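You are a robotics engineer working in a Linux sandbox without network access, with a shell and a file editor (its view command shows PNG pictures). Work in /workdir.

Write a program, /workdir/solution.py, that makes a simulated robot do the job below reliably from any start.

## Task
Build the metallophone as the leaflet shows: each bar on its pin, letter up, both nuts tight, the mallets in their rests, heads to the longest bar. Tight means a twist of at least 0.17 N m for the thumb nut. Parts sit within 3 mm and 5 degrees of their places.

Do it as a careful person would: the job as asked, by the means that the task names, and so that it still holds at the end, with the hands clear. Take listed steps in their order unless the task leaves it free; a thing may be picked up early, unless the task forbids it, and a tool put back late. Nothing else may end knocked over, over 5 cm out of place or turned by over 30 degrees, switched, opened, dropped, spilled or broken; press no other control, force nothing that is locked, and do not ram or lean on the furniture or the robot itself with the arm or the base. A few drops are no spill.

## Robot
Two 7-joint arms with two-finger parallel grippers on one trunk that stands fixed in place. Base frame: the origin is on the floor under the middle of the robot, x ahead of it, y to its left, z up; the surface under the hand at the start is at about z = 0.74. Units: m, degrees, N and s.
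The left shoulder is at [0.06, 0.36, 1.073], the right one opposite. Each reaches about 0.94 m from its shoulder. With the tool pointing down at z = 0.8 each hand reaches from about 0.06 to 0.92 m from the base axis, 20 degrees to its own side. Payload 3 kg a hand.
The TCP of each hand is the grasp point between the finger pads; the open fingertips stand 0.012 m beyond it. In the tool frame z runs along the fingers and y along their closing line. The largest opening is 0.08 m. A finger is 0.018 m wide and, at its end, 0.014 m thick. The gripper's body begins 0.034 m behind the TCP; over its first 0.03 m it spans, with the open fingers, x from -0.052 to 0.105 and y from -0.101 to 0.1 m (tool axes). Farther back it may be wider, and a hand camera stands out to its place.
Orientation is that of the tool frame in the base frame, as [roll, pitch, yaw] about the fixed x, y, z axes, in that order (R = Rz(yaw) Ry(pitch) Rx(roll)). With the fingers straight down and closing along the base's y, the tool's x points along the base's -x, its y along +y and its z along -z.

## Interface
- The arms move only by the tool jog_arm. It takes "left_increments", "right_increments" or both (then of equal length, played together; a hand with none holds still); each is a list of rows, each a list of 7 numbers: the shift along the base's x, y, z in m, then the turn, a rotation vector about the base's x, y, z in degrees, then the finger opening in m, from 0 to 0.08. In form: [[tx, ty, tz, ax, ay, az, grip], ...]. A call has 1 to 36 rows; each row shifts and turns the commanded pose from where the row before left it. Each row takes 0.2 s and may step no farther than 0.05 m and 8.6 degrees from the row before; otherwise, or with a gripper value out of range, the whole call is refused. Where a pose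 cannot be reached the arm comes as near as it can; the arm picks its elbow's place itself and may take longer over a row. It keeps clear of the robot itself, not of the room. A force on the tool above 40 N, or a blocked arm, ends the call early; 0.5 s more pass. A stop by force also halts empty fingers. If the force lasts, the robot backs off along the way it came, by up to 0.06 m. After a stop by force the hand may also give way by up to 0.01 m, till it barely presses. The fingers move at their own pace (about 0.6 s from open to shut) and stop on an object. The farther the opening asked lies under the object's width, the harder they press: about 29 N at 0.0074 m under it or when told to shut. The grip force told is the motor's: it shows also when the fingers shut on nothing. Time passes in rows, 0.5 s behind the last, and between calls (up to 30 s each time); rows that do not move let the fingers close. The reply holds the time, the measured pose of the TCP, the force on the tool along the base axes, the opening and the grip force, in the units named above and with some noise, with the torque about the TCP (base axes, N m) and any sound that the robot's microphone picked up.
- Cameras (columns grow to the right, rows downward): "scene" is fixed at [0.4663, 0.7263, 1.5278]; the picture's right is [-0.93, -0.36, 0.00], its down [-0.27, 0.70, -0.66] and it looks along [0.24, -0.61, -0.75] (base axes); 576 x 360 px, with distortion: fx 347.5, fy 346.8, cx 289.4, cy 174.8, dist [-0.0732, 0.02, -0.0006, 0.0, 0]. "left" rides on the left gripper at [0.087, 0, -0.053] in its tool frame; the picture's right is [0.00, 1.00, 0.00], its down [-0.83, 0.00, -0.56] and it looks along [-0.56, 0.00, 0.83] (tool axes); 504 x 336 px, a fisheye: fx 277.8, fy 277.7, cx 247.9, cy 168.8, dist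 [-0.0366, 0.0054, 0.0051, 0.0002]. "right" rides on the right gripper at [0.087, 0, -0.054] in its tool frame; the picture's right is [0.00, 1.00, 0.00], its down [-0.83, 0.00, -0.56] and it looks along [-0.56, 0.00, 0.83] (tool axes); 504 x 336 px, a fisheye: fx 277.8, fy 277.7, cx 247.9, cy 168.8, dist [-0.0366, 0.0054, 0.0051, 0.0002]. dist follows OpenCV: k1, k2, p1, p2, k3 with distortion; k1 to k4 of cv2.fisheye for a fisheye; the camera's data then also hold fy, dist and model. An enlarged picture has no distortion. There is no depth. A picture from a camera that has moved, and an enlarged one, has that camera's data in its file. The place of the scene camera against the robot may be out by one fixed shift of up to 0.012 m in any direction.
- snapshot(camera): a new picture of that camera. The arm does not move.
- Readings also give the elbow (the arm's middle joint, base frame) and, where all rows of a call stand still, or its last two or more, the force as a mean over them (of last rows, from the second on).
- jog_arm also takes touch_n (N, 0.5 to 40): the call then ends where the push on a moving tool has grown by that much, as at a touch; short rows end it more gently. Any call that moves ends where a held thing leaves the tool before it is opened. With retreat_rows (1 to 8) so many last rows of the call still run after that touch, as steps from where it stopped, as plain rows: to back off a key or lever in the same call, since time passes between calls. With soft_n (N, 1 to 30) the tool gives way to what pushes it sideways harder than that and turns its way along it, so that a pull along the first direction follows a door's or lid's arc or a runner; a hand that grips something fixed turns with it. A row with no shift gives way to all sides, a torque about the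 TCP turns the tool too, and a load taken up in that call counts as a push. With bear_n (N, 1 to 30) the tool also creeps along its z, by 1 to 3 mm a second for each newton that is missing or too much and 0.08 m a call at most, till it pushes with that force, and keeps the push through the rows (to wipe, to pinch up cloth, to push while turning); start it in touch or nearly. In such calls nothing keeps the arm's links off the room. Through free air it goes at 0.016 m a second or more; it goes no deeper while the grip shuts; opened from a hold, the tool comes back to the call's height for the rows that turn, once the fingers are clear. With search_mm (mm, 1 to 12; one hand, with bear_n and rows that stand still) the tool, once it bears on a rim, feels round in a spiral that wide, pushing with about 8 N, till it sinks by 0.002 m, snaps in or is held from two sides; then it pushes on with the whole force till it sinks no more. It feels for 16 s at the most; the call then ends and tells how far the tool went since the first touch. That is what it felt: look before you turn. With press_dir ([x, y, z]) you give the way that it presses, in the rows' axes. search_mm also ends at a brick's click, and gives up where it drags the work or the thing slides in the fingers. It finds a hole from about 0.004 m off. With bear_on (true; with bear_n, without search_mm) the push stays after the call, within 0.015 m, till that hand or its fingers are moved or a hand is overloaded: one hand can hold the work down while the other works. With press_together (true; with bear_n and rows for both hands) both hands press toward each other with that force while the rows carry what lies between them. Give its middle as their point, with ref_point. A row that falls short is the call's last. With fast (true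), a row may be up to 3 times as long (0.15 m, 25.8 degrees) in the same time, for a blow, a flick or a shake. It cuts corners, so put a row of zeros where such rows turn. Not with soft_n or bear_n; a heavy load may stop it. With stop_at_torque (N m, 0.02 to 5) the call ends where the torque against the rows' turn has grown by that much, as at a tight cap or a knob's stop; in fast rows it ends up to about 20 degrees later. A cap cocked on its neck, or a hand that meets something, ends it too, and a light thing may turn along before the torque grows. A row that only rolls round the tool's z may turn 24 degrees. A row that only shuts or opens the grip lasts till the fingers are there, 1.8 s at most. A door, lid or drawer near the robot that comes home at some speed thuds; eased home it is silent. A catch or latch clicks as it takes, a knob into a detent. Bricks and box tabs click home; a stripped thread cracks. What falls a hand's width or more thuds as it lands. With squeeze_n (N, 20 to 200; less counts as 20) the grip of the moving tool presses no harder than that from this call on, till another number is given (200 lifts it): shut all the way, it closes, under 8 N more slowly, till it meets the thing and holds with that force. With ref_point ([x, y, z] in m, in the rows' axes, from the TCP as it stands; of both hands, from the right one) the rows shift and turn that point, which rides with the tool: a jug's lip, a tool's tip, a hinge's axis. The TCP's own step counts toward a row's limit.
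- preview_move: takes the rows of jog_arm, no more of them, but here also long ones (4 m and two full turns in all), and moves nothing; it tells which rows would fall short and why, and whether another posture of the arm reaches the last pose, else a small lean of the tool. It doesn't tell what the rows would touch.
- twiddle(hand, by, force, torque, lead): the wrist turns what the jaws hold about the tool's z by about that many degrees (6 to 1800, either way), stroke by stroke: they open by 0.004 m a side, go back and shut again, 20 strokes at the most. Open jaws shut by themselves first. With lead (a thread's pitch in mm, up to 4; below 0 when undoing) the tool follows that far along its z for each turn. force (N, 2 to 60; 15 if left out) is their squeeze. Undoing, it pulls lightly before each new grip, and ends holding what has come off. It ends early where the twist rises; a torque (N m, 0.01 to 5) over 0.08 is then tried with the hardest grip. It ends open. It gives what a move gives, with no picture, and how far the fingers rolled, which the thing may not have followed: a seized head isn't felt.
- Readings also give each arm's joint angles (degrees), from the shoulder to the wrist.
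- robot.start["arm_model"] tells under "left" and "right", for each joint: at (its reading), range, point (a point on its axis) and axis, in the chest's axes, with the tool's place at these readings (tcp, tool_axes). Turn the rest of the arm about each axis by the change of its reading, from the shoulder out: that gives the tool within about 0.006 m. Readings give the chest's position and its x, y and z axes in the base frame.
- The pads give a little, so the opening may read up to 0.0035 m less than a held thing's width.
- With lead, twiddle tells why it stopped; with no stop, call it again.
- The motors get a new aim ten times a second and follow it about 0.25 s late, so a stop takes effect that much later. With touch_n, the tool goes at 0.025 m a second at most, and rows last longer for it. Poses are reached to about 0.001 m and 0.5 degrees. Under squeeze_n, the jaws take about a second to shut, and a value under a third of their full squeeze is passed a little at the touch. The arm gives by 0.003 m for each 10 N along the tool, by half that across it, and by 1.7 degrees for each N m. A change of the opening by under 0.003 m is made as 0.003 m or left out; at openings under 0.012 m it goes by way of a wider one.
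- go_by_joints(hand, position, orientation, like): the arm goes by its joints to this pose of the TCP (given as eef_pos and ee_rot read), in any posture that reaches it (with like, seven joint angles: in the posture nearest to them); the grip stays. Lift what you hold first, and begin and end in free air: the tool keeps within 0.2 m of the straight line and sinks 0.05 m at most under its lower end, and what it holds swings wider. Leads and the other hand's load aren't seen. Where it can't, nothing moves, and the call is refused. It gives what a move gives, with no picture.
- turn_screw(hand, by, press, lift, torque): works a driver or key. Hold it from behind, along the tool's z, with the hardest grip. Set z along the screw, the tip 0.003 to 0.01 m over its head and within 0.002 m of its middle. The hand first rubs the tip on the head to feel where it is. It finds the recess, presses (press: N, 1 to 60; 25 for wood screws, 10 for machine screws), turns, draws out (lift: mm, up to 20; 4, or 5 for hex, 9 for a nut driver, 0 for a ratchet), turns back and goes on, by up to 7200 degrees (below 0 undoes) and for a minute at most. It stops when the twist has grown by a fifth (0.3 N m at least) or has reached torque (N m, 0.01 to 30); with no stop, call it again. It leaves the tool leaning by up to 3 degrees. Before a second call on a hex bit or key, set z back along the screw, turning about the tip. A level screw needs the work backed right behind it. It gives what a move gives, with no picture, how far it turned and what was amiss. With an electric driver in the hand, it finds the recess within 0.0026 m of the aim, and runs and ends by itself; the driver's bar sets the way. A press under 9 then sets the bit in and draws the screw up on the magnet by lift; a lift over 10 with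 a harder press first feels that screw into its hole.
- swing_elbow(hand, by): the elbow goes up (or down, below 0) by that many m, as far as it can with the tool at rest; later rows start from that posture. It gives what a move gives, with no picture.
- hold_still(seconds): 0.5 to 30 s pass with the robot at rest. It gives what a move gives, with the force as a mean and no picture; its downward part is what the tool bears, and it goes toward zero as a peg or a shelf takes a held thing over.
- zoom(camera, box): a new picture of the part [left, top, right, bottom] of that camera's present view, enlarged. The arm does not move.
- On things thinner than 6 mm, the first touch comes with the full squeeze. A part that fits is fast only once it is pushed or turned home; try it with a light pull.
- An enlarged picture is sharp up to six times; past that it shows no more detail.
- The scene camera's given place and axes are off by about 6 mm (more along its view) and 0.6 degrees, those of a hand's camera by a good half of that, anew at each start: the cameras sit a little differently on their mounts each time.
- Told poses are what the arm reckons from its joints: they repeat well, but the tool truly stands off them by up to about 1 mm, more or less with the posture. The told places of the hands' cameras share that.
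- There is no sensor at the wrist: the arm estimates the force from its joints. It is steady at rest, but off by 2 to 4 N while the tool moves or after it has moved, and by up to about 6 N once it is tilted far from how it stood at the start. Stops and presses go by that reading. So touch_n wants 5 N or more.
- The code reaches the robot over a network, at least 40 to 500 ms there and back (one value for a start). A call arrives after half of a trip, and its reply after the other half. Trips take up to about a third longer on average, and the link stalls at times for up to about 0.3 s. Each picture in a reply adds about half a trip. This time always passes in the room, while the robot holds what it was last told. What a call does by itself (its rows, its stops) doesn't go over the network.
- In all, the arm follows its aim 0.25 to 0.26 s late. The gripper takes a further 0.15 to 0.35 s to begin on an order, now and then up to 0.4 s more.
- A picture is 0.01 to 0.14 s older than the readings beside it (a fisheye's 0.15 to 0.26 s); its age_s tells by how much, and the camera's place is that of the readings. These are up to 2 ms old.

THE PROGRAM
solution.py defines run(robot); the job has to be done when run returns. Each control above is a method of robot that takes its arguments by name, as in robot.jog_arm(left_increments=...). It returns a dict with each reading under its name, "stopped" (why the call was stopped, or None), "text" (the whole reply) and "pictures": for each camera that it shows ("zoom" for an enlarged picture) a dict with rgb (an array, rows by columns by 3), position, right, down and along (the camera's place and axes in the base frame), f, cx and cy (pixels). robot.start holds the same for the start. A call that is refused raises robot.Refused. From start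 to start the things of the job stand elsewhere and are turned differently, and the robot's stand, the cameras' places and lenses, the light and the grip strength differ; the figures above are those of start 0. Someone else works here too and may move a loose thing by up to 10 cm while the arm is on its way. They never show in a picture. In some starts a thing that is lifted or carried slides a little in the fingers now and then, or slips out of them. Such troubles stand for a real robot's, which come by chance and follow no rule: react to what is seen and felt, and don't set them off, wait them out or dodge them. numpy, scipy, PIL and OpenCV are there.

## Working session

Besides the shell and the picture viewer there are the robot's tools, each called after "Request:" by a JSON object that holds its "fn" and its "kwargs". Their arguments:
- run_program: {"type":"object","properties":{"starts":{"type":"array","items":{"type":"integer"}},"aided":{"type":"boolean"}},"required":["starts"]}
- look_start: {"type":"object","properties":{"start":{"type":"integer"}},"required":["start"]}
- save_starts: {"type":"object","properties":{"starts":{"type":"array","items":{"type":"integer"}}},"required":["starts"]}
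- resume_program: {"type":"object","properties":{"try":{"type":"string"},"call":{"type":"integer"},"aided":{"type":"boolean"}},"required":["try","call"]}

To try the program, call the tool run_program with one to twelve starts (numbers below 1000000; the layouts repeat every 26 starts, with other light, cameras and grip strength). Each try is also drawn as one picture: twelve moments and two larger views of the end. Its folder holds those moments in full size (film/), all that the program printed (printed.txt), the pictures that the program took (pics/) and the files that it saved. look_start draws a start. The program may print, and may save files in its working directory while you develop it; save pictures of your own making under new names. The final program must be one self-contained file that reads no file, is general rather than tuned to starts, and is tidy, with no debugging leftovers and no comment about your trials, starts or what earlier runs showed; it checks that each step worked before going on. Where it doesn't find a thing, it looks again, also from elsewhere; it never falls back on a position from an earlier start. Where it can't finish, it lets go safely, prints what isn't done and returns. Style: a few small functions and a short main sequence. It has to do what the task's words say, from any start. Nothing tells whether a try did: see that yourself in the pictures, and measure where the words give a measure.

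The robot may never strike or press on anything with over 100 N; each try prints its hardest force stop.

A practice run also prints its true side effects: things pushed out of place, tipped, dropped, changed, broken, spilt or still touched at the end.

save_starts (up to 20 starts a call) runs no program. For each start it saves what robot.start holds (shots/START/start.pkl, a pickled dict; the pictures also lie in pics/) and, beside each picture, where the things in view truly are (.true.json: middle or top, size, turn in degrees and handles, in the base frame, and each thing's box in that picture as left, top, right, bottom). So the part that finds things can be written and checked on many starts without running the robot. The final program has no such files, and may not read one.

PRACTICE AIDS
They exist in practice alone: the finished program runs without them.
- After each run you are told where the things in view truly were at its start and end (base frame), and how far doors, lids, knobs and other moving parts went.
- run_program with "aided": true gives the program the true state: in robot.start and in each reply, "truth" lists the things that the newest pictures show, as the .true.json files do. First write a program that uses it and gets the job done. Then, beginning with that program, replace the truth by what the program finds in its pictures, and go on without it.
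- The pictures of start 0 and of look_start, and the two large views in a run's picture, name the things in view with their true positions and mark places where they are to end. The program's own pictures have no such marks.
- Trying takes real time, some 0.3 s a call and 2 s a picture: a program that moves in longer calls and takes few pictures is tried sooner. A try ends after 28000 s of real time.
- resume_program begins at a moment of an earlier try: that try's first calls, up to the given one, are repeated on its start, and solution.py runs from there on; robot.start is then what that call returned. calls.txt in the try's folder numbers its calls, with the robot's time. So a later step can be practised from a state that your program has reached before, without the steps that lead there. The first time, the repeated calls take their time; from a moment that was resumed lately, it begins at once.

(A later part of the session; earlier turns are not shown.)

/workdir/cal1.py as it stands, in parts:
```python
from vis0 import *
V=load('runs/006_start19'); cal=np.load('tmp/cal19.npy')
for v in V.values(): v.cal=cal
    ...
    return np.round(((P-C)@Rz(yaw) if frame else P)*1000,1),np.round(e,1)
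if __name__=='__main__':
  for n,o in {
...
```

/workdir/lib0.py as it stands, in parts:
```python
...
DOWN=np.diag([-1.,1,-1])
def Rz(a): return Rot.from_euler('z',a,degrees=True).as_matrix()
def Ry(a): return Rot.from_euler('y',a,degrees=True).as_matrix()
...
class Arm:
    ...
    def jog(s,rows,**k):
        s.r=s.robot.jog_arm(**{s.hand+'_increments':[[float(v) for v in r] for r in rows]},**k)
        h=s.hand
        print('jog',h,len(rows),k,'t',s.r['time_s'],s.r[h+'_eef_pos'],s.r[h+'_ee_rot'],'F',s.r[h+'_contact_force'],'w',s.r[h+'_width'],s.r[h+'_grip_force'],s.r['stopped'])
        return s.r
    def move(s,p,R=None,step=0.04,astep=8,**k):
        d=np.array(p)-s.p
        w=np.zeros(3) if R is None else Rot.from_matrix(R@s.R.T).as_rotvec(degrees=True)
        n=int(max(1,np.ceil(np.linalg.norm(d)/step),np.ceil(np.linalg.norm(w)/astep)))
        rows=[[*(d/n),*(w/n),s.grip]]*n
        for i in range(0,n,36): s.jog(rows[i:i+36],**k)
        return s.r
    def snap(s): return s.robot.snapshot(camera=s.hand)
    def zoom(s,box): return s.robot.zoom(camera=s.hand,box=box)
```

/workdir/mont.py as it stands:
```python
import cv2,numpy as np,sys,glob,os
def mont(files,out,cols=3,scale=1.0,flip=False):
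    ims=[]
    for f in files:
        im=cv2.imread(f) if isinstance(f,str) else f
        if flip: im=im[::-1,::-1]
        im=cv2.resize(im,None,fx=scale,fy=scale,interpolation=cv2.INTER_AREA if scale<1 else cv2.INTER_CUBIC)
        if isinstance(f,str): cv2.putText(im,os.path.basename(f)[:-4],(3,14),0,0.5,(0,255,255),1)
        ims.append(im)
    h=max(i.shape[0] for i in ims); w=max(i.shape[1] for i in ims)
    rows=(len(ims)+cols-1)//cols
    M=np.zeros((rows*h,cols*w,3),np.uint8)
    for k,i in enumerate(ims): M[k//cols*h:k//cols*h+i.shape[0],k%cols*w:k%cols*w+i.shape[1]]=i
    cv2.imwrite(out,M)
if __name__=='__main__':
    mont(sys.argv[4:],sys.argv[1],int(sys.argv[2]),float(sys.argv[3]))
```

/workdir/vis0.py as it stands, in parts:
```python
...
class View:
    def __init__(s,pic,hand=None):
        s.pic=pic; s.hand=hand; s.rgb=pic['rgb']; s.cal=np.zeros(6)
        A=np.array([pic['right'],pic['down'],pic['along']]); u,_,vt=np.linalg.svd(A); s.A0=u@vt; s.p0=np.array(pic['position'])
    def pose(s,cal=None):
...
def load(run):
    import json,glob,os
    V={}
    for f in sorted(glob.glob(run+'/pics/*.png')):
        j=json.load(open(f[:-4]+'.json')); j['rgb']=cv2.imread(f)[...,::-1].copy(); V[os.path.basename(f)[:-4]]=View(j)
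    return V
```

View /workdir/tmp/a.png

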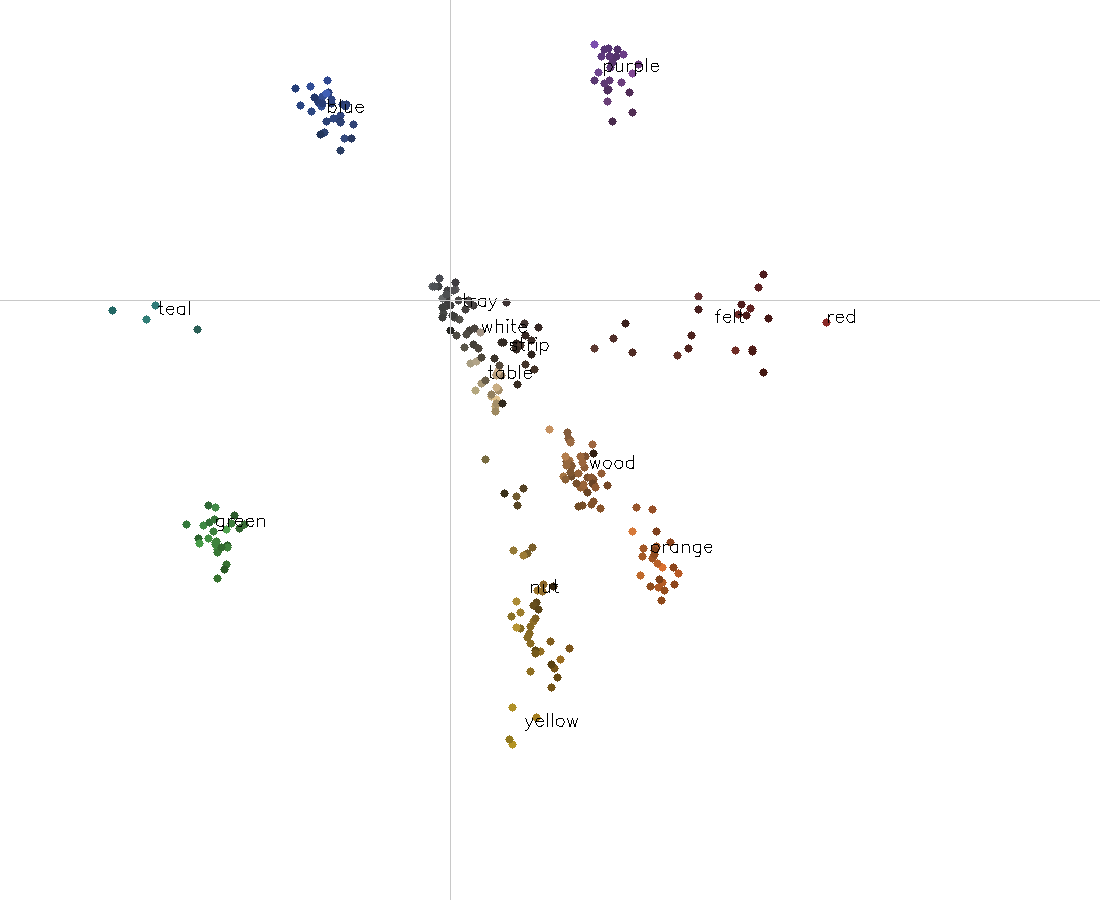

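View /workdir/tmp/b.png

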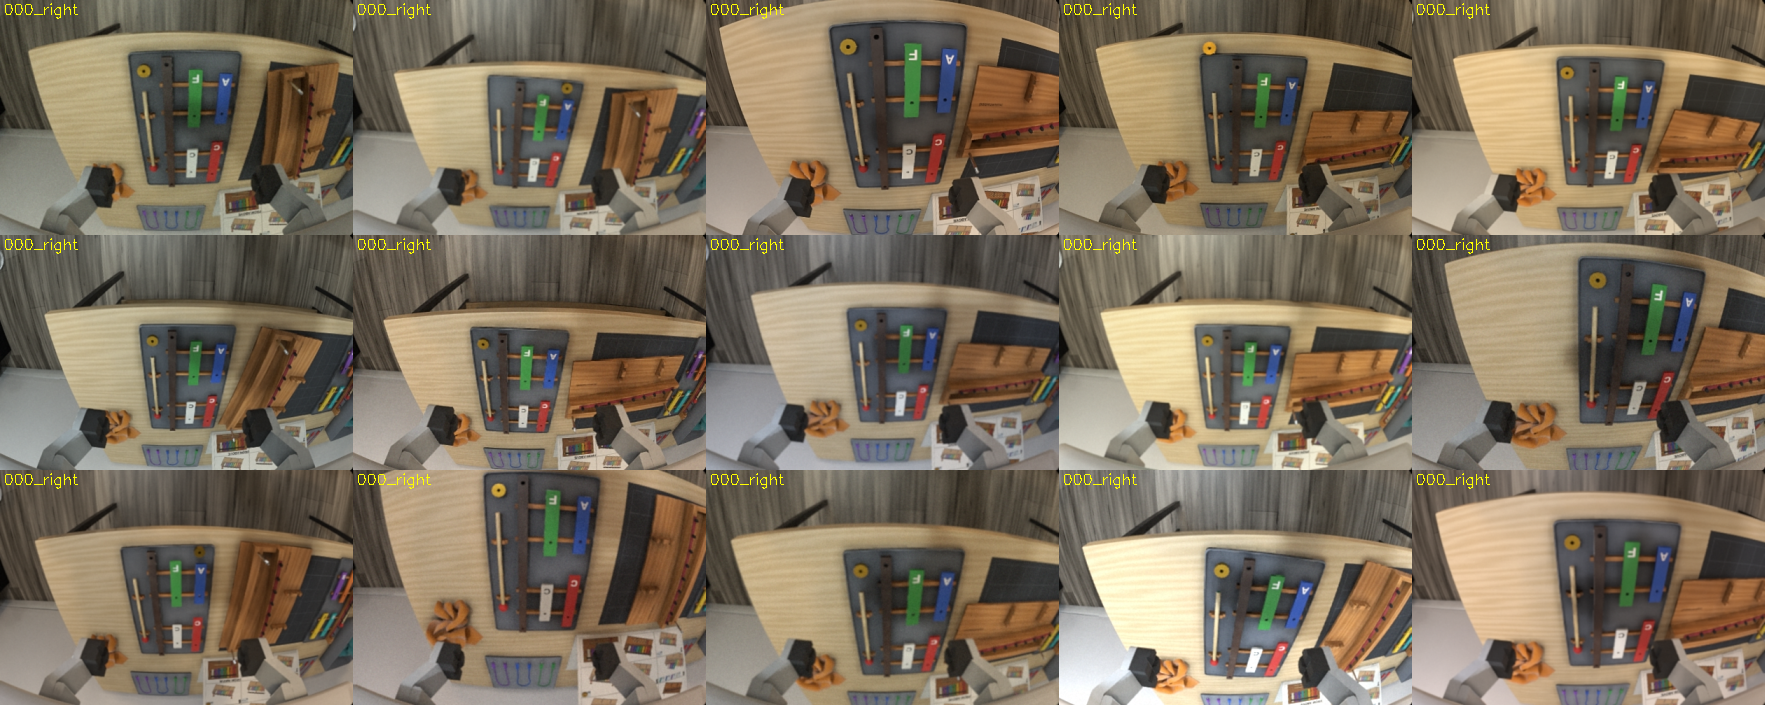

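```bash
mkdir -p /workdir/src; cd /workdir; cat > src/a_geom.py <<'E'
"""Builds the metallophone as its leaflet shows, with the two hand cameras as the only sensors of place.

Every part is an edge model that is fitted to pictures. A part's own axes are: x along it (toward
a bar's hole or a mallet's head), z up, origin in the middle of its underside. Poses are 4 x 4
matrices in the base frame, in metres; the drawings of the parts are in millimetres.
"""
import cv2
import numpy as np
from scipy.spatial.transform import Rotation

MM = 1e-3
TABLE = 0.74
UP = np.array([0.0, 0.0, 1.0])


# ---------------------------------------------------------------- poses

def pose(at=(0, 0, 0), yaw=0.0, pitch=0.0, roll=0.0):
    T = np.eye(4)
    T[:3, :3] = Rotation.from_euler("xyz", [roll, pitch, yaw], degrees=True).as_matrix()
    T[:3, 3] = at
    return T


def pose_mm(x=0.0, y=0.0, z=0.0, **turn):
    return pose(np.array([x, y, z]) * MM, **turn)


def twist(step):
    """The pose of a shift and a rotation vector (m, rad)."""
    T = pose(step[:3])
    T[:3, :3] = Rotation.from_rotvec(step[3:]).as_matrix()
    return T


def gap(A, B):
    """The shift and rotation vector that lead from A to B, in A's axes."""
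    D = inv(A) @ B
    return np.r_[D[:3, 3], Rotation.from_matrix(D[:3, :3]).as_rotvec()]


def inv(T):
    return np.linalg.inv(T)


def apply(T, points):
    return np.asarray(points) @ T[:3, :3].T + T[:3, 3]


def raised(T, dz):
    return pose((0, 0, dz)) @ T


def yaw_of(T):
    return np.degrees(np.arctan2(T[1, 0], T[0, 0]))


def tilt_of(T):
    return np.degrees(np.arccos(np.clip(T[2, 2], -1, 1)))


def wrap(angle):
    return (angle + 180) % 360 - 180


def unit(v):
    return v / (np.linalg.norm(v, axis=-1, keepdims=True) + 1e-12)


def spread(mm, degrees):
    """Standard deviations of a pose: three shifts, three turns."""
    return np.r_[np.broadcast_to(mm, 3) * MM, np.radians(np.broadcast_to(degrees, 3))]
E
cat > src/b_model.py <<'E'


# ---------------------------------------------------------------- the parts

class Model:
    """Points along a part's edges, and the boxes that make up its bulk.

    A row holds: place, tangent, radius (of a round body's outline), the normals of the face that
    the edge bounds and of the face beyond it. `paint` tells the colour inside each edge.
    """

    def __init__(self):
        self.rows, self.paint, self.boxes = np.zeros((0, 13)), np.zeros(0, object), []

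    def add(self, paint, place, tangent, radius=0.0, face=(0, 0, 0), beyond=(0, 0, 0)):
        place = np.atleast_2d(place) * MM
        columns = [np.broadcast_to(v, (len(place), n)) for v, n in
                   ((unit(np.asarray(tangent, float)), 3), (radius * MM, 1), (face, 3), (beyond, 3))]
        self.rows = np.vstack([self.rows, np.hstack([place] + columns)])
        self.paint = np.r_[self.paint, [paint] * len(place)]

    def line(self, paint, a, b, step=4.0, **more):
        a, b = np.asarray(a, float), np.asarray(b, float)
        n = max(1, round(np.linalg.norm(b - a) / step))
        self.add(paint, a + np.outer((np.arange(n) + 0.5) / n, b - a), b - a, **more)

    def solid(self, middle, size, yaw=0.0):
        self.boxes.append((pose_mm(*middle, yaw=yaw), np.array(size) * MM / 2))

    def box(self, paint, middle, size, yaw=0.0, step=4.0, flat=False):
        """A box; with `flat`, only the rim of its top."""
        self.solid(middle, size, yaw)
        axes = pose(yaw=yaw)[:3, :3].T
        sides = [(s * axes[i], size[i] / 2, i) for i in range(3) for s in (1, -1)]
        for face, depth, i in sides[4:5] if flat else sides:
            for beyond, width, j in sides:
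                if i != j:
                    centre = middle + face * depth + beyond * width
                    half = np.cross(face, beyond) * size[3 - i - j] / 2
                    self.line(paint, centre - half, centre + half, step, face=face, beyond=-face if flat else beyond)

    def circle(self, paint, middle, radius, count=16, solid_to=0):
        """A level circle; solid_to = -1 or 1 makes it the top or bottom rim of a cylinder."""
        turn = (np.arange(count) + 0.5) * 2 * np.pi / count
        out = np.c_[np.cos(turn), np.sin(turn), 0 * turn]
        along = np.cross(UP, out)
        if solid_to > 0:
            self.add(paint, middle + radius * out, along, face=out, beyond=-UP)
        else:
            self.add(paint, middle + radius * out, along, face=UP, beyond=out if solid_to else -UP)

    def rod(self, paint, a, b, radius, step=3.0):
        self.line(paint, a, b, step, radius=radius)
        self.line(paint, b, a, step, radius=radius)

    def post(self, paint, x, y, foot, shoulder, radius):
        """An upright cylinder."""
        self.rod(paint, (x, y, foot), (x, y, shoulder), radius, 2.0)
        self.circle(paint, (x, y, foot), radius, 12, solid_to=1)
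        self.solid((x, y, (foot + shoulder) / 2), (1.5 * radius, 1.5 * radius, shoulder - foot))

    def ball(self, paint, middle, radius, count=24):
        turn = np.arange(count) * 2 * np.pi / count
        self.add(paint, np.tile(middle, (count, 1)), np.c_[np.cos(turn), np.sin(turn), 0 * turn], radius)

    def including(self, other, T):
        """This model with another one fixed to it at T."""
        both, rows = Model(), other.rows.copy()
        rows[:, :3] = apply(T, rows[:, :3])
        for k in (3, 7, 10):
            rows[:, k:k + 3] = rows[:, k:k + 3] @ T[:3, :3].T
        both.rows, both.paint = np.vstack([self.rows, rows]), np.r_[self.paint, other.paint]
        both.boxes = self.boxes + other.solids(T)
        return both

    def solids(self, T):
        return [(T @ box, half) for box, half in self.boxes]

    def edges(self, T, eye, hiders=()):
        """The edge points that show from `eye`: place, outward direction, paint, and whether on the outline."""
        R = T[:3, :3].T
        place, tangent = apply(T, self.rows[:, :3]), self.rows[:, 3:6] @ R
        sight = unit(place - eye)
        out = unit(np.cross(sight, tangent))
        place = place + out * self.rows[:, 6:7]
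        shows = np.sum(self.rows[:, 7:10] @ R * sight, 1) <= 0
        outline = np.sum(self.rows[:, 10:13] @ R * sight, 1) >= 0
        shows[shows] = ~hidden(place[shows], eye, self.solids(T), -0.3 * MM)
        shows[shows] = ~hidden(place[shows], eye, hiders, 0.0)
        return place[shows], out[shows], self.paint[shows], outline[shows]


def hidden(points, eye, boxes, margin):
    """Whether the line from `eye` to each point runs through one of the boxes."""
    hit = np.zeros(len(points), bool)
    for T, half in boxes:
        start, ray = (eye - T[:3, 3]) @ T[:3, :3], (points - eye) @ T[:3, :3] + 1e-12
        a, b = (-half - margin - start) / ray, (half + margin - start) / ray
        enter, leave = np.minimum(a, b).max(1), np.maximum(a, b).min(1)
        hit |= (enter < leave) & (enter < 1) & (leave > 0)
    return hit
E
cat > dims.py <<'E'
import sys
exec(open('src/a_geom.py').read()+open('src/b_model.py').read())
import vis0
from vis0 import load
D=dict(base=9,bw0=61,bw1=83,bwz=34,fy=0.5,slope=0.0915,fww=13,fwz=46,fz=48,fw=10,fl=320,pegr=4.3,pegs=56,pitch=38,studx=171,study=72,studr=3,studs=87,
 r0=-85,r1=45,rw=10,ry=-78,rl=60,rz=20,
 rl_=368,rw_=18,rh=12,rf=14,rfw=13,blk=26,blkh=33,rhole=3.9,pinr=1.8,pins=26,
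 sh=10,shole=3.9,bhole=2.6,bat=0.276,nr=12.3,nh=13,nhole=3.1,mr=4,mb=11,mx=104,ml=-115,bw=25,bh=6,L0=142,L1=134,L2=123,L3=109,L4=150,L5=130,L6=116,L7=106)
def build(d):
    g=type('g',(),d); M={}
    m=Model(); a=np.degrees(np.arctan(g.slope))
    m.box('wood',(0,0,g.base/2),(370,220,g.base),step=8)
    m.box('wood',(0,(g.bw0+g.bw1)/2,(9+g.bwz)/2),(370,g.bw1-g.bw0,g.bwz-9),step=(12))
    m.box('wood',(0,g.fy,(9+g.fwz)/2),(371,g.fww,g.fwz-9),a,step=8,flat=True)
    m.box('felt',(0,g.fy,g.fz-1),(g.fl,g.fw,2),a,flat=True)
    for k in range(-4,5): m.post('dark',k*g.pitch,g.fy+k*g.pitch*g.slope,g.fz,g.pegs,g.pegr)
    for s in (-1,1): m.rod('x',(s*g.studx,g.study,50),(s*g.studx,g.study,86),g.studr)
    for x in (g.r0,g.r1): m.box('wood',(x,g.ry,(9+g.rz)/2),(g.rw,g.rl,g.rz-9))
    M['frame']=m
    m=Model(); m.box('wood',(0,0,g.rh/2),(g.rl_-2*g.blk,g.rw_,g.rh)); m.box('felt',(0,0,g.rf-1),(g.rl_-2*g.blk,g.rfw,2),flat=True)
    for s in (-1,1):
        m.box('wood',(s*(g.rl_-g.blk)/2,0,g.blkh/2),(g.blk,g.rw_,g.blkh),step=4.3); m.circle('dark',(s*g.studx,0,g.blkh),g.rhole)
    for k in range(8): m.post('dark',(k-3.5)*g.pitch,0,g.rf,g.pins,g.pinr)
    M['rail']=m
    m=Model(); m.box('strip',(0,0,g.sh/2),(368,18,g.sh),step=4.3)
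    for s in (-1,1): m.circle('dark',(s*g.studx,0,g.sh),g.shole)
    M['strip']=m
    for i in range(8):
        L=d[f'L{i}']; m=Model(); m.box('x',(0,0,g.bh/2),(L,g.bw,g.bh),step=3.1416); m.circle('dark',(L*g.bat,0,g.bh),g.bhole); M[f'b{i}']=m
    m=Model(); m.circle('nut',(0,0,g.nh),g.nr,36,-1); m.circle('nut',(0,0,0),g.nr,36,1); m.circle('dark',(0,0,g.nh),g.nhole); M['nut']=m
    m=Model(); m.rod('x',(g.ml,0,0),(90,0,0),g.mr,4.1); m.ball('red',(g.mx,0,0),g.mb); m.line('x',(g.ml,-2,3.5),(g.ml,2,3.5),1); M['mallet']=m
    return M
E
echo ok
```

```text
ok
```

```bash
cd /workdir; cat > src/d_view.py <<'E'


# ---------------------------------------------------------------- pictures

class Camera:
    """What is learnt about a camera: how it sits on its mount, and its colour cast."""

    def __init__(self):
        self.mount, self.cast = np.eye(4), np.zeros(2)


class View:
    """One picture, with the boxes that hide things in it."""

    def __init__(self, picture, camera, hiders=()):
        self.lens, self.camera, self.hiders = picture, camera, list(hiders)
        self.told = pose(picture["position"])
        axes = np.array([picture["right"], picture["down"], picture["along"]]).T
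        self.told[:3, :3] = Rotation.from_matrix(axes).as_matrix()
        self.rgb = cv2.GaussianBlur(picture["rgb"].astype(np.float32), (0, 0), 0.7)

    @property
    def pose(self):
        return self.told @ self.camera.mount

    @property
    def eye(self):
        return self.pose[:3, 3]

    def pixels(self, points):
        T, lens = self.pose, self.lens
        q = (points - T[:3, 3]) @ T[:3, :3]
        if lens.get("model") == "fisheye":
            side = np.hypot(q[..., 0], q[..., 1]) + 1e-12
            angle = np.arctan2(side, q[..., 2])
            scale = angle * np.polyval([*lens["dist"][::-1], 1], angle ** 2) / side
        else:
            scale = 1 / np.maximum(q[..., 2], 1e-6)
        return q[..., :2] * scale[..., None] * (lens["f"], lens.get("fy", lens["f"])) + (lens["cx"], lens["cy"])

    def shows(self, points, border=3):
        uv = self.pixels(points)
        return np.all((uv > border) & (uv < np.array(self.rgb.shape[1::-1]) - 1 - border), -1)

    def read(self, image, points):
        """The image's values at a two-dimensional array of points."""
        uv = self.pixels(points).astype(np.float32)
        return cv2.remap(image, uv[..., 0], uv[..., 1], cv2.INTER_LINEAR, borderMode=cv2.BORDER_REPLICATE)


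def find_edges(view, model, T, reach):
    """Looks across each of the model's edges for the nearest strong step in colour.

    Gives the edge points, their outward directions, how far out the step lies, how clear it is
    (0 to 1) and the size of a pixel there.
    """
    place, out, _, _ = model.edges(T, view.eye, view.hiders)
    keep = view.shows(place, 6)
    place, out = place[keep], out[keep]
    if not len(place):
        return place, out, np.zeros(0), np.zeros(0), np.zeros(0)
    pixel = 1e-5 / np.linalg.norm(view.pixels(place + 1e-5 * out) - view.pixels(place), axis=1)
    span = np.maximum(reach, 1.5 * pixel)
    count = int(np.clip(np.median(span / pixel) * 2, 4, 24))
    ticks = np.arange(-count - 1, count + 2) / count
    across = place[:, None] + (ticks * span[:, None])[..., None] * out[:, None]
    lever = (np.maximum(pixel, span / count)[:, None] * out)[:, None]
    along = (np.cross(out, unit(place - view.eye)) * 1.5 * pixel[:, None])[:, None]
    step = sum(view.read(view.rgb, across + k * along + lever) - view.read(view.rgb, across + k * along - lever)
               for k in (-1, 0, 1))
    strength = np.linalg.norm(step, axis=2) / 3
    before, here, after = strength[:, :-2], strength[:, 1:-1], strength[:, 2:]
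    merit = np.where((here >= before) & (here >= after), here / (here + 25) * np.exp(-ticks[1:-1] ** 2), 0)
    best = np.arange(len(place)), merit.argmax(1)
    bend = np.minimum(before[best] - 2 * here[best] + after[best], -1e-6)
    offset = (ticks[1:-1][best[1]] + np.clip((before[best] - after[best]) / bend / 2, -1, 1) / count) * span
    clear = np.where(merit[best] > 0, here[best] ** 2 / (here[best] ** 2 + 10 ** 2), 0)
    return place, out, offset, clear, pixel


def fit(items, views, reaches=(2.0, 1.2, 0.8, 0.5), camera=None):
    """Fits the poses of items (model, guess, spread) to the views, and with them the mount of `camera`."""
    guesses = [guess for _, guess, _ in items] + ([np.eye(4)] if camera else [])
    poses = guesses[:len(items)] + ([camera.mount] if camera else [])
    firmness = np.concatenate([s for _, _, s in items] + ([spread(5, 0.5)] if camera else [])) ** -2
    for reach in np.array(reaches) * MM:
        rows, offsets, weights, scatter = [], [], [], []
        for view in views:
            for i, (model, _, _) in enumerate(items):
                place, out, offset, clear, pixel = find_edges(view, model, poses[i], reach)
                row = np.zeros((len(place), len(firmness)))
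                row[:, 6 * i:6 * i + 6] = leverage(poses[i], place, out)
                if camera:
                    row[:, -6:] = -leverage(view.pose, place, out)
                rows.append(row)
                offsets.append(offset)
                weights.append(clear / (0.3 * MM + pixel) ** 2)
                scatter.append(np.maximum(reach / 4, pixel / 2))
        rows, offsets, weights, scatter = map(np.concatenate, (rows, offsets, weights, scatter))
        back = np.concatenate([gap(T, guess) for T, guess in zip(poses, guesses)])
        step = np.zeros(len(firmness))
        for slack in (4, 2, 1, 1, 1):
            weighted = rows.T * weights / (1 + ((offsets - rows @ step) / scatter / slack) ** 2) ** 2
            step = np.linalg.solve(weighted @ rows + np.diag(firmness), weighted @ offsets + firmness * back)
        poses = [T @ twist(s) for T, s in zip(poses, step.reshape(-1, 6))]
        if camera:
            camera.mount = poses[-1]
    return poses[:len(items)]


def leverage(T, place, out):
    """How far each edge point moves outward for a small shift or turn of T in its own axes."""
    return np.hstack([out @ T[:3, :3], np.cross(place - T[:3, 3], out) @ T[:3, :3]])
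E
cat >> dims.py <<'E'
exec(open('src/d_view.py').read())
import json,glob,os
def loadv(run,cams):
    V={}; cur=None
    for f in sorted(glob.glob(run+'/pics/*.png')):
        n=os.path.basename(f)[:-4]
        if 'scene' in n or n.startswith('000'): continue
        if 'zoom' not in n: cur=n[4:]
        j=json.load(open(f[:-4]+'.json')); j['rgb']=cv2.imread(f)[...,::-1].copy()
        v=View(j,cams[cur]); v.hand=cur
        tool=v.told@inv(MOUNT)
        v.hiders=[(tool@pose_mm(0,s*55,-12),np.array([12,18,26])*MM) for s in (-1,1)]+[(tool@pose_mm(0,0,-60),np.array([35,105,28])*MM)]
        V[n]=v
    return V
MOUNT=pose((0.087,0,-0.053)); MOUNT[:3,:3]=Rotation.from_matrix(np.array([[0,1,0],[-.83,0,-.56],[-.56,0,.83]]).T).as_matrix()
def draw(v,items,scale=1):
    im=cv2.resize(v.lens['rgb'][...,::-1],None,fx=scale,fy=scale,interpolation=cv2.INTER_CUBIC)
    for m,T in items:
        pl,out,off,cl,px=find_edges(v,m,T,0.001)
        for p,o,c,x in zip(v.pixels(pl),off,cl,px):
            cv2.circle(im,tuple(np.round(((p+.5)*scale-.5)*16).astype(int)),14,(0,255,0) if abs(o)<max(3e-4,.7*x) and c>.4 else (255,0,255),-1,cv2.LINE_AA,4)
    return im
if __name__=='__main__':
    cams={'left':Camera(),'right':Camera()}; c=np.load('tmp/cal19.npy'); cams['left'].mount=twist(np.r_[c[:3],-c[3:]])
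    V=loadv('runs/006_start19',cams)
    P={'frame':pose((.736,.0782,.74),-83.96),'rail':pose((.7658,.437,.7545),0),'b0':pose((.6725,.3845,.754)),'b1':pose((.8585,.327,.754)),'b2':pose((.858,.3835,.754)),'b3':pose((.6727,.3265,.754)),
       'nut':pose((.608,.4807,.746)),'mallet':pose((.766,.4823,.7595))}
    Z=[v for n,v in V.items() if v.hand=='left' and 'zoom' in n]
    d=dict(D); names=list(P)
    for it in range(5):
        M=build(d)
        out=fit([(M[n],P[n],spread(3,[.3,.3,1]) if n!='b0' else spread([3,3,.01],[.3,.3,1])) for n in names],Z,reaches=(1.5,1) if it==0 else (0.8,),camera=cams['left']); P=dict(zip(names,out))
        # dimension update
        keys=[k for k in d if k not in('sh','shole','L4','L5','L6','L7','studs','mx')]
        Ms={k:build({**d,k:d[k]+1e-4}) for k in keys}
        H=np.eye(len(keys))*2; b=np.zeros(len(keys))
        for n in names:
            m=M[n]; dr={k:(Ms[k][n].rows-m.rows)/1e-4 for k in keys if len(Ms[k][n].rows)==len(m.rows)}
            W=apply(P[n],m.rows[:,:3])
            for v in Z:
                pl,o,off,cl,px=find_edges(v,m,P[n],0.0015 if it<2 else 0.0008)
                if not len(pl): continue
                t=m.rows[:,3:6]@P[n][:3,:3].T; Wp=W+unit(np.cross(unit(W-v.eye),t))*m.rows[:,6:7]
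                from scipy.spatial import cKDTree
                idx=cKDTree(Wp).query(pl)[1]
                J=np.array([np.sum(dr[k][idx,:3]@P[n][:3,:3].T*o,1)+dr[k][idx,6] if k in dr else 0*off for k in keys]).T*1000
                J[:,keys.index('slope')]/=300; J[:,keys.index('bat')]/=100
                w=cl**2/(1+(off*1000/(0.8 if it<2 else 0.4))**2)
                H+=J.T*w@J; b+=J.T*w@off*1000
        s=np.linalg.solve(H,b); s[keys.index('slope')]/=300; s[keys.index('bat')]/=100
        for k,x in zip(keys,s): d[k]+=x
    print(' '.join(f'{k}={d[k]:.{4 if k in ("slope","bat") else 2}f}' for k in keys))
    for n in names: print(n,(P[n][:3,3]*1000).round(2),Rotation.from_matrix(P[n][:3,:3]).as_euler('xyz',degrees=True).round(2))
    print(gap(np.eye(4),cams['left'].mount)*np.r_[[1000]*3,[57.3]*3])
    M=build(d)
    import pickle; pickle.dump((d,P,cams['left'].mount),open('tmp/dims.pkl','wb'))
    from mont import mont
    mont([draw(V[k+'_zoom'],[(M[n],P[n]) for n in names]) for k in '007 009 014 016 019 024 056 057 072'.split()],'tmp/a.png')
E
time python3 dims.py
```

```text
base=10.69 bw0=60.84 bw1=82.80 bwz=34.36 fy=0.82 slope=0.0915 fww=13.63 fwz=45.45 fz=48.32 fw=10.21 fl=321.09 pegr=3.79 pegs=56.00 pitch=38.08 studx=170.47 study=71.95 studr=2.97 r0=-85.18 r1=45.22 rw=10.00 ry=-77.97 rl=60.15 rz=18.98 rl_=368.23 rw_=18.00 rh=11.14 rf=14.36 rfw=12.30 blk=27.83 blkh=33.26 rhole=3.73 pinr=2.02 pins=26.00 bhole=3.14 bat=0.2761 nr=12.30 nh=13.42 nhole=3.20 mr=3.98 mb=10.82 ml=-115.27 bw=25.03 bh=5.87 L0=141.23 L1=134.33 L2=122.77 L3=108.74
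frame [735.73  78.26 739.51] [-3.60e-01  3.00e-02 -8.38e+01]
rail [765.14 437.02 753.68] [-0.1   0.01  0.06]
b0 [672.66 383.92 754.  ] [0.63 0.03 0.06]
b1 [858.36 327.06 752.73] [ 0.14  0.21 -0.06]
b2 [857.82 384.06 753.89] [ 0.69 -0.02  0.03]
b3 [672.64 325.82 754.18] [ 0.25 -0.05  0.11]
nut [607.87 480.07 744.86] [0.08 0.05 0.  ]
mallet [765.27 482.84 758.  ] [0.   0.05 0.1 ]
[ 1.33879624 -0.40533346 -3.92746337 -0.00401702  0.18518581 -0.13944709]
real	0m17.264s
user	0m19.630s
sys	0m0.663s
```

View /workdir/tmp/a.png

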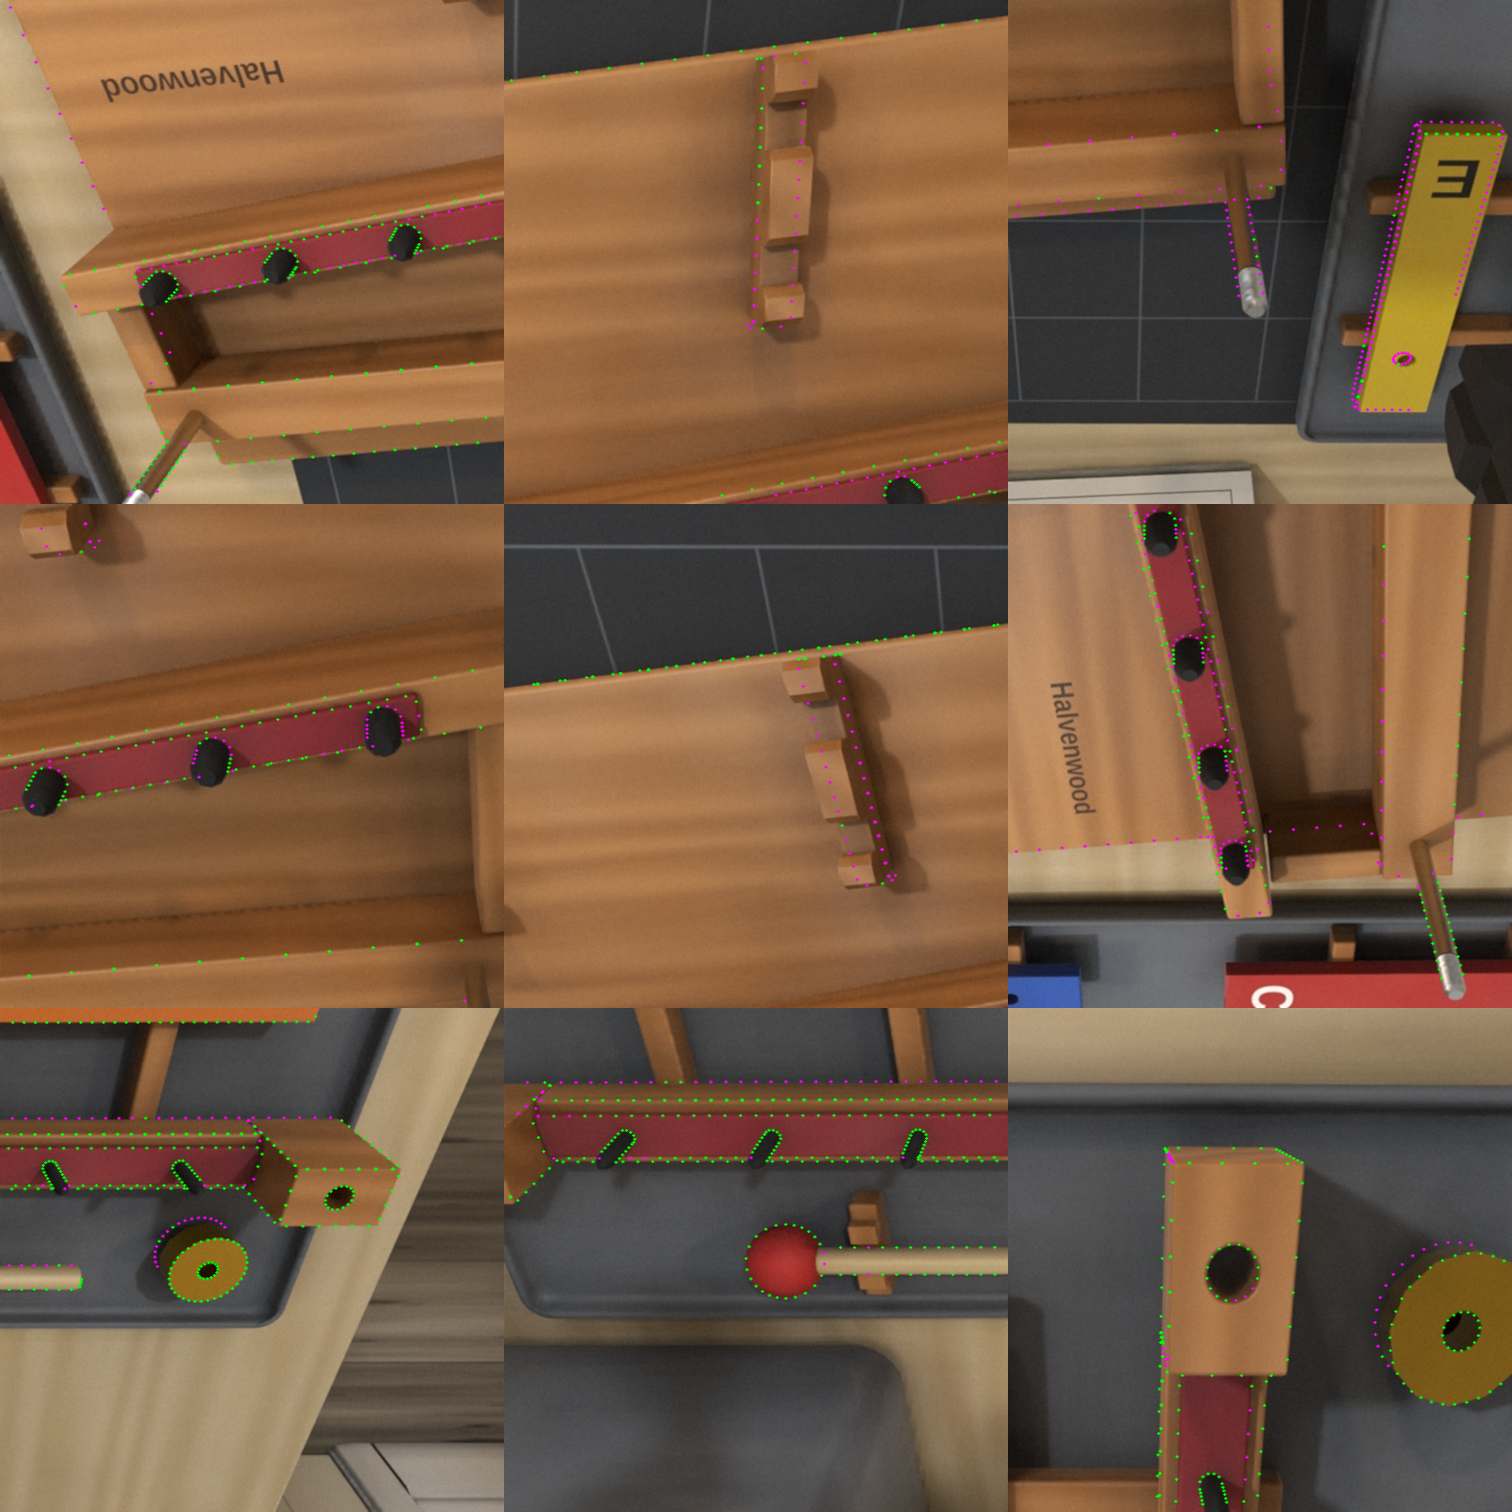

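```bash
cd /workdir; cat lib0.py > solution.py; cat >> solution.py <<'E'
def project(c,P):
    P=np.atleast_2d(P)-c['position']; q=P@np.array([c['right'],c['down'],c['along']]).T
    r=np.hypot(q[:,0],q[:,1]); th=np.arctan2(r,q[:,2]); k=c['dist']
    td=th*(1+k[0]*th**2+k[1]*th**4+k[2]*th**6+k[3]*th**8)
    return np.c_[c['cx']+c['f']*td*q[:,0]/r,c['cy']+c['fy']*td*q[:,1]/r]
def look(A,pts,size):
    A.jog([[0,0,0,0,0,0,A.grip]]*2)
    r=A.snap(); c=r['pictures'][A.hand]
    for P in pts:
        u,v=project(c,P)[0]
        if not(20<u<484 and 20<v<326): print('out',P); continue
        h=size/2
        A.zoom([max(0,int(u-h)),max(0,int(v-h)),min(504,int(u+h)),min(336,int(v+h))])
def run(robot):
    L=Arm(robot,'left'); Rr=Arm(robot,'right')
    Rr.move([0.5,-0.45,1.05])
    C=np.array([0.736,0.079,0.74]); F=Rz(-84)
    W=lambda x,y,z: C+F@np.array([x,y,z])
    L.move([0.76,0.05,1.0],Ry(-12)@DOWN)
    L.move([0.84,0.0,0.93],Ry(-35)@DOWN); look(L,[[1.03,-0.03,0.80]],90)
    L.move([0.70,0.18,0.95],Rz(-84)@DOWN)
    L.move(W(-.11,-.078,.075),Rz(-84)@DOWN); look(L,[W(-.085,-.078,.02)],190); 
    L.move(W(0.02,-.078,.075),Rz(-84)@DOWN); look(L,[W(.045,-.078,.02)],190); 
    L.move(W(0.115,-.078,.075),Rz(-84)@DOWN); look(L,[W(.045,-.078,.02)],220); 
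    L.move(W(-.015,-.078,.075),Rz(-84)@DOWN); look(L,[W(-.085,-.078,.02)],220); 
    L.move(W(-.1,.0,.13),Rz(0)@DOWN)
    L.move(W(-.171,.04,.11),Rz(6)@DOWN); look(L,[W(-.171,.072,.08),W(-.152,-.013,.055)],70); 
    L.move([0.74,0.36,0.9],Rz(90)@DOWN)
    L.move([0.765,0.41,0.80],Rz(90)@DOWN); look(L,[[.746,.438,.778],[.608,.438,.77]],70); 
    L.move([0.74,0.36,0.95],DOWN)
    L.grip=0.025
    L.move([0.62,0.0,0.93],Rz(40)@DOWN); 
    Rr.move([0.47,-0.125,0.90],Rz(40)@Ry(-45)@DOWN); look(Rr,[[0.62,0,0.945]],130)
    L.move([0.62,0.0,0.93],Rz(-50)@DOWN); look(Rr,[[0.62,0,0.945]],130)
    L.move([0.6,0.3,1.0],DOWN)
    Rr.move([0.55,-0.25,0.95],DOWN)
    Rr.move([0.62,-0.32,0.90],Rz(90)@DOWN)
    Rr.move([0.62,-0.31,0.80],Rz(90)@DOWN); look(Rr,[[.6,-.289,.76],[.597,-.332,.755]],120)
E
```

```text
(no output)
```

Request:
{"fn": "run_program", "kwargs": {"starts": [19], "aided": true}}

```text
start 19: the program ran to its end; ended at 58 s after 53 calls; force stops 0; side effects: none; picture: runs/009_start19/film.png
truly, at the start (base frame, m): metallophone frame middle [0.736, 0.079, 0.784], turned -84.0 degrees; pin rail middle [0.765, 0.438, 0.77], turned 0.0 degrees; keeper strip middle [0.754, -0.287, 0.759], turned 1.0 degrees; red tone bar middle [0.845, -0.174, 0.757], turned -89.0 degrees; orange tone bar middle [0.673, 0.385, 0.757], turned -90.0 degrees; yellow tone bar middle [0.858, 0.327, 0.757], turned -90.0 degrees; green tone bar middle [0.66, -0.235, 0.757], turned -89.0 degrees; teal tone bar middle [0.858, 0.385, 0.757], turned -90.0 degrees; blue tone bar middle [0.659, -0.177, 0.757], turned -89.0 degrees; purple tone bar middle [0.673, 0.327, 0.757], turned -90.0 degrees; white tone bar middle [0.845, -0.232, 0.757], turned -89.0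 degrees; mallet middle [0.765, 0.483, 0.758], turned 180.0 degrees; mallet middle [0.754, -0.332, 0.758], turned -179.0 degrees; thumb nut middle [0.608, 0.481, 0.751], turned 180.0 degrees; thumb nut middle [0.597, -0.332, 0.751], turned -179.0 degrees; pin rail tray middle [0.765, 0.403, 0.749], turned -90.0 degrees
truly, at the end (base frame, m): metallophone frame middle [0.736, 0.079, 0.784], turned -84.0 degrees; pin rail middle [0.765, 0.438, 0.77], turned 0.0 degrees; keeper strip middle [0.754, -0.287, 0.759], turned 1.0 degrees; red tone bar middle [0.845, -0.174, 0.757], turned -89.0 degrees; orange tone bar middle [0.673, 0.385, 0.757], turned -90.0 degrees; yellow tone bar middle [0.858, 0.327, 0.757], turned -90.0 degrees; green tone bar middle [0.66, -0.235, 0.757], turned -89.0 degrees; teal tone bar middle [0.858, 0.385, 0.757], turned -90.0 degrees; blue tone bar middle [0.659, -0.177, 0.757], turned -89.0 degrees; purple tone bar middle [0.673, 0.327, 0.757], turned -90.0 degrees; white tone bar middle [0.845, -0.232, 0.757], turned -89.0 degrees; mallet middle [0.765, 0.483, 0.758], turned 180.0 degrees; mallet middle [0.754, -0.332, 0.758], turned -179.0 degrees; thumb nut middle [0.608, 0.481, 0.751], turned 180.0 degrees; thumb nut middle [0.597, -0.332, 0.751], turned -179.0 degrees; keeper tray middle [0.753, -0.252, 0.749], turned -89.0 degrees
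[0.6467, 0.1805, 0.8143] [179.9, 0.0, 96.2] F [1.0, 0.6, 0.5] w 0.0802 0.0 None
jog left 4 {} t 14.5 [0.6612, 0.0523, 0.8152] [-179.9, -0.1, 95.9] F [-0.6, -1.8, -0.1] w 0.0802 0.0 None
jog left 2 {} t 16.2 [0.6609, 0.0507, 0.815] [-179.9, -0.1, 95.9] F [-0.9, -1.6, -0.3] w 0.0802 0.1 None
jog left 3 {} t 17.6 [0.6708, -0.0432, 0.8145] [-179.8, -0.2, 96.0] F [2.9, 0.2, -0.9] w 0.0802 0.1 None
jog left 2 {} t 18.7 [0.6702, -0.0434, 0.8151] [-179.9, -0.1, 95.9] F [3.3, -0.3, -0.9] w 0.0802 0.0 None
jog left 4 {} t 20.3 [0.6572, 0.0849, 0.8151] [179.6, 0.1, 96.2] F [0.9, -2.4, -1.2] w 0.0802 0.1 None
jog left 2 {} t 21.3 [0.6574, 0.0856, 0.815] [179.8, 0.0, 96.2] F [1.1, -1.9, -1.4] w 0.0802 0.1 None
jog left 11 {} t 24.4 [0.7251, 0.1782, 0.8704] [-179.7, -0.1, 179.9] F [2.0, -0.2, -1.2] w 0.0802 0.0 None
jog left 3 {} t 25.6 [0.7586, 0.2534, 0.8499] [179.6, -0.1, -174.1] F [0.5, -1.7, -0.3] w 0.0802 0.0 None
jog left 2 {} t 26.5 [0.7586, 0.2536, 0.8497] [179.5, 0.0, -174.2] F [1.1, -1.6, -0.6] w 0.0802 0.1 None
jog left 11 {} t 29.8 [0.7395, 0.3589, 0.9001] [-179.9, 0.3, -89.8] F [0.4, 0.4, 0.3] w 0.0802 0.1 None
jog left 3 {} t 31.1 [0.7647, 0.4109, 0.7992] [-179.9, -0.3, -89.9] F [1.6, 0.5, 0.3] w 0.0802 0.1 None
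jog left 2 {} t 32.1 [0.7647, 0.4108, 0.7996] [-179.8, -0.2, -89.9] F [1.8, 0.2, 1.1] w 0.0802 0.0 None
jog left 12 {} t 35.5 [0.7398, 0.3612, 0.9503] [179.7, 0.1, 179.6] F [3.6, -1.9, -0.9] w 0.0802 0.1 None
jog left 10 {} t 38.1 [0.6201, 0.0002, 0.9293] [-179.7, 0.2, -139.5] F [1.0, 1.3, -0.2] w 0.0247 0.1 None
jog right 9 {} t 41.4 [0.4696, -0.1243, 0.9001] [-179.7, 45.1, -140.1] F [2.2, -1.3, 2.4] w 0.0802 0.1 None
jog right 2 {} t 42.3 [0.4696, -0.1245, 0.9003] [-179.9, 45.2, -140.2] F [2.0, -1.4, 2.6] w 0.0802 0.0 None
jog left 12 {} t 45.6 [0.6195, -0.0003, 0.9316] [179.7, 0.0, 129.6] F [0.5, 0.6, -0.5] w 0.0247 0.1 None
jog right 2 {} t 46.6 [0.4696, -0.1244, 0.9002] [-179.9, 45.2, -140.2] F [2.0, -1.4, 1.8] w 0.0802 0.0 None
jog left 8 {} t 49.1 [0.6013, 0.2995, 1.0] [-179.5, -0.2, -179.6] F [2.4, 1.6, 0.2] w 0.0247 0.2 None
jog right 8 {} t 51.8 [0.5505, -0.2501, 0.9503] [179.7, -0.2, 180.0] F [0.2, 1.5, -1.4] w 0.0802 0.1 None
jog right 12 {} t 54.9 [0.6204, -0.3196, 0.8997] [-179.6, -0.1, -89.8] F [2.1, 0.1, -0.8] w 0.0802 0.1 None
jog right 3 {} t 56.1 [0.6203, -0.3101, 0.7999] [179.9, 0.3, -90.0] F [0.3, -1.1, 1.5] w 0.0802 0.1 None
jog right 2 {} t 57.1 [0.6201, -0.3102, 0.8] [179.9, 0.3, -90.0] F [0.9, -1.1, 1.1] w 0.0802 0.0 None
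```

```bash
cd /workdir; P=runs/009_start19/pics; ls $P/*zoom.png | wc -l; python3 mont.py tmp/a.png 4 1 $(ls $P/*zoom.png | head -12)
```

```text
13
```

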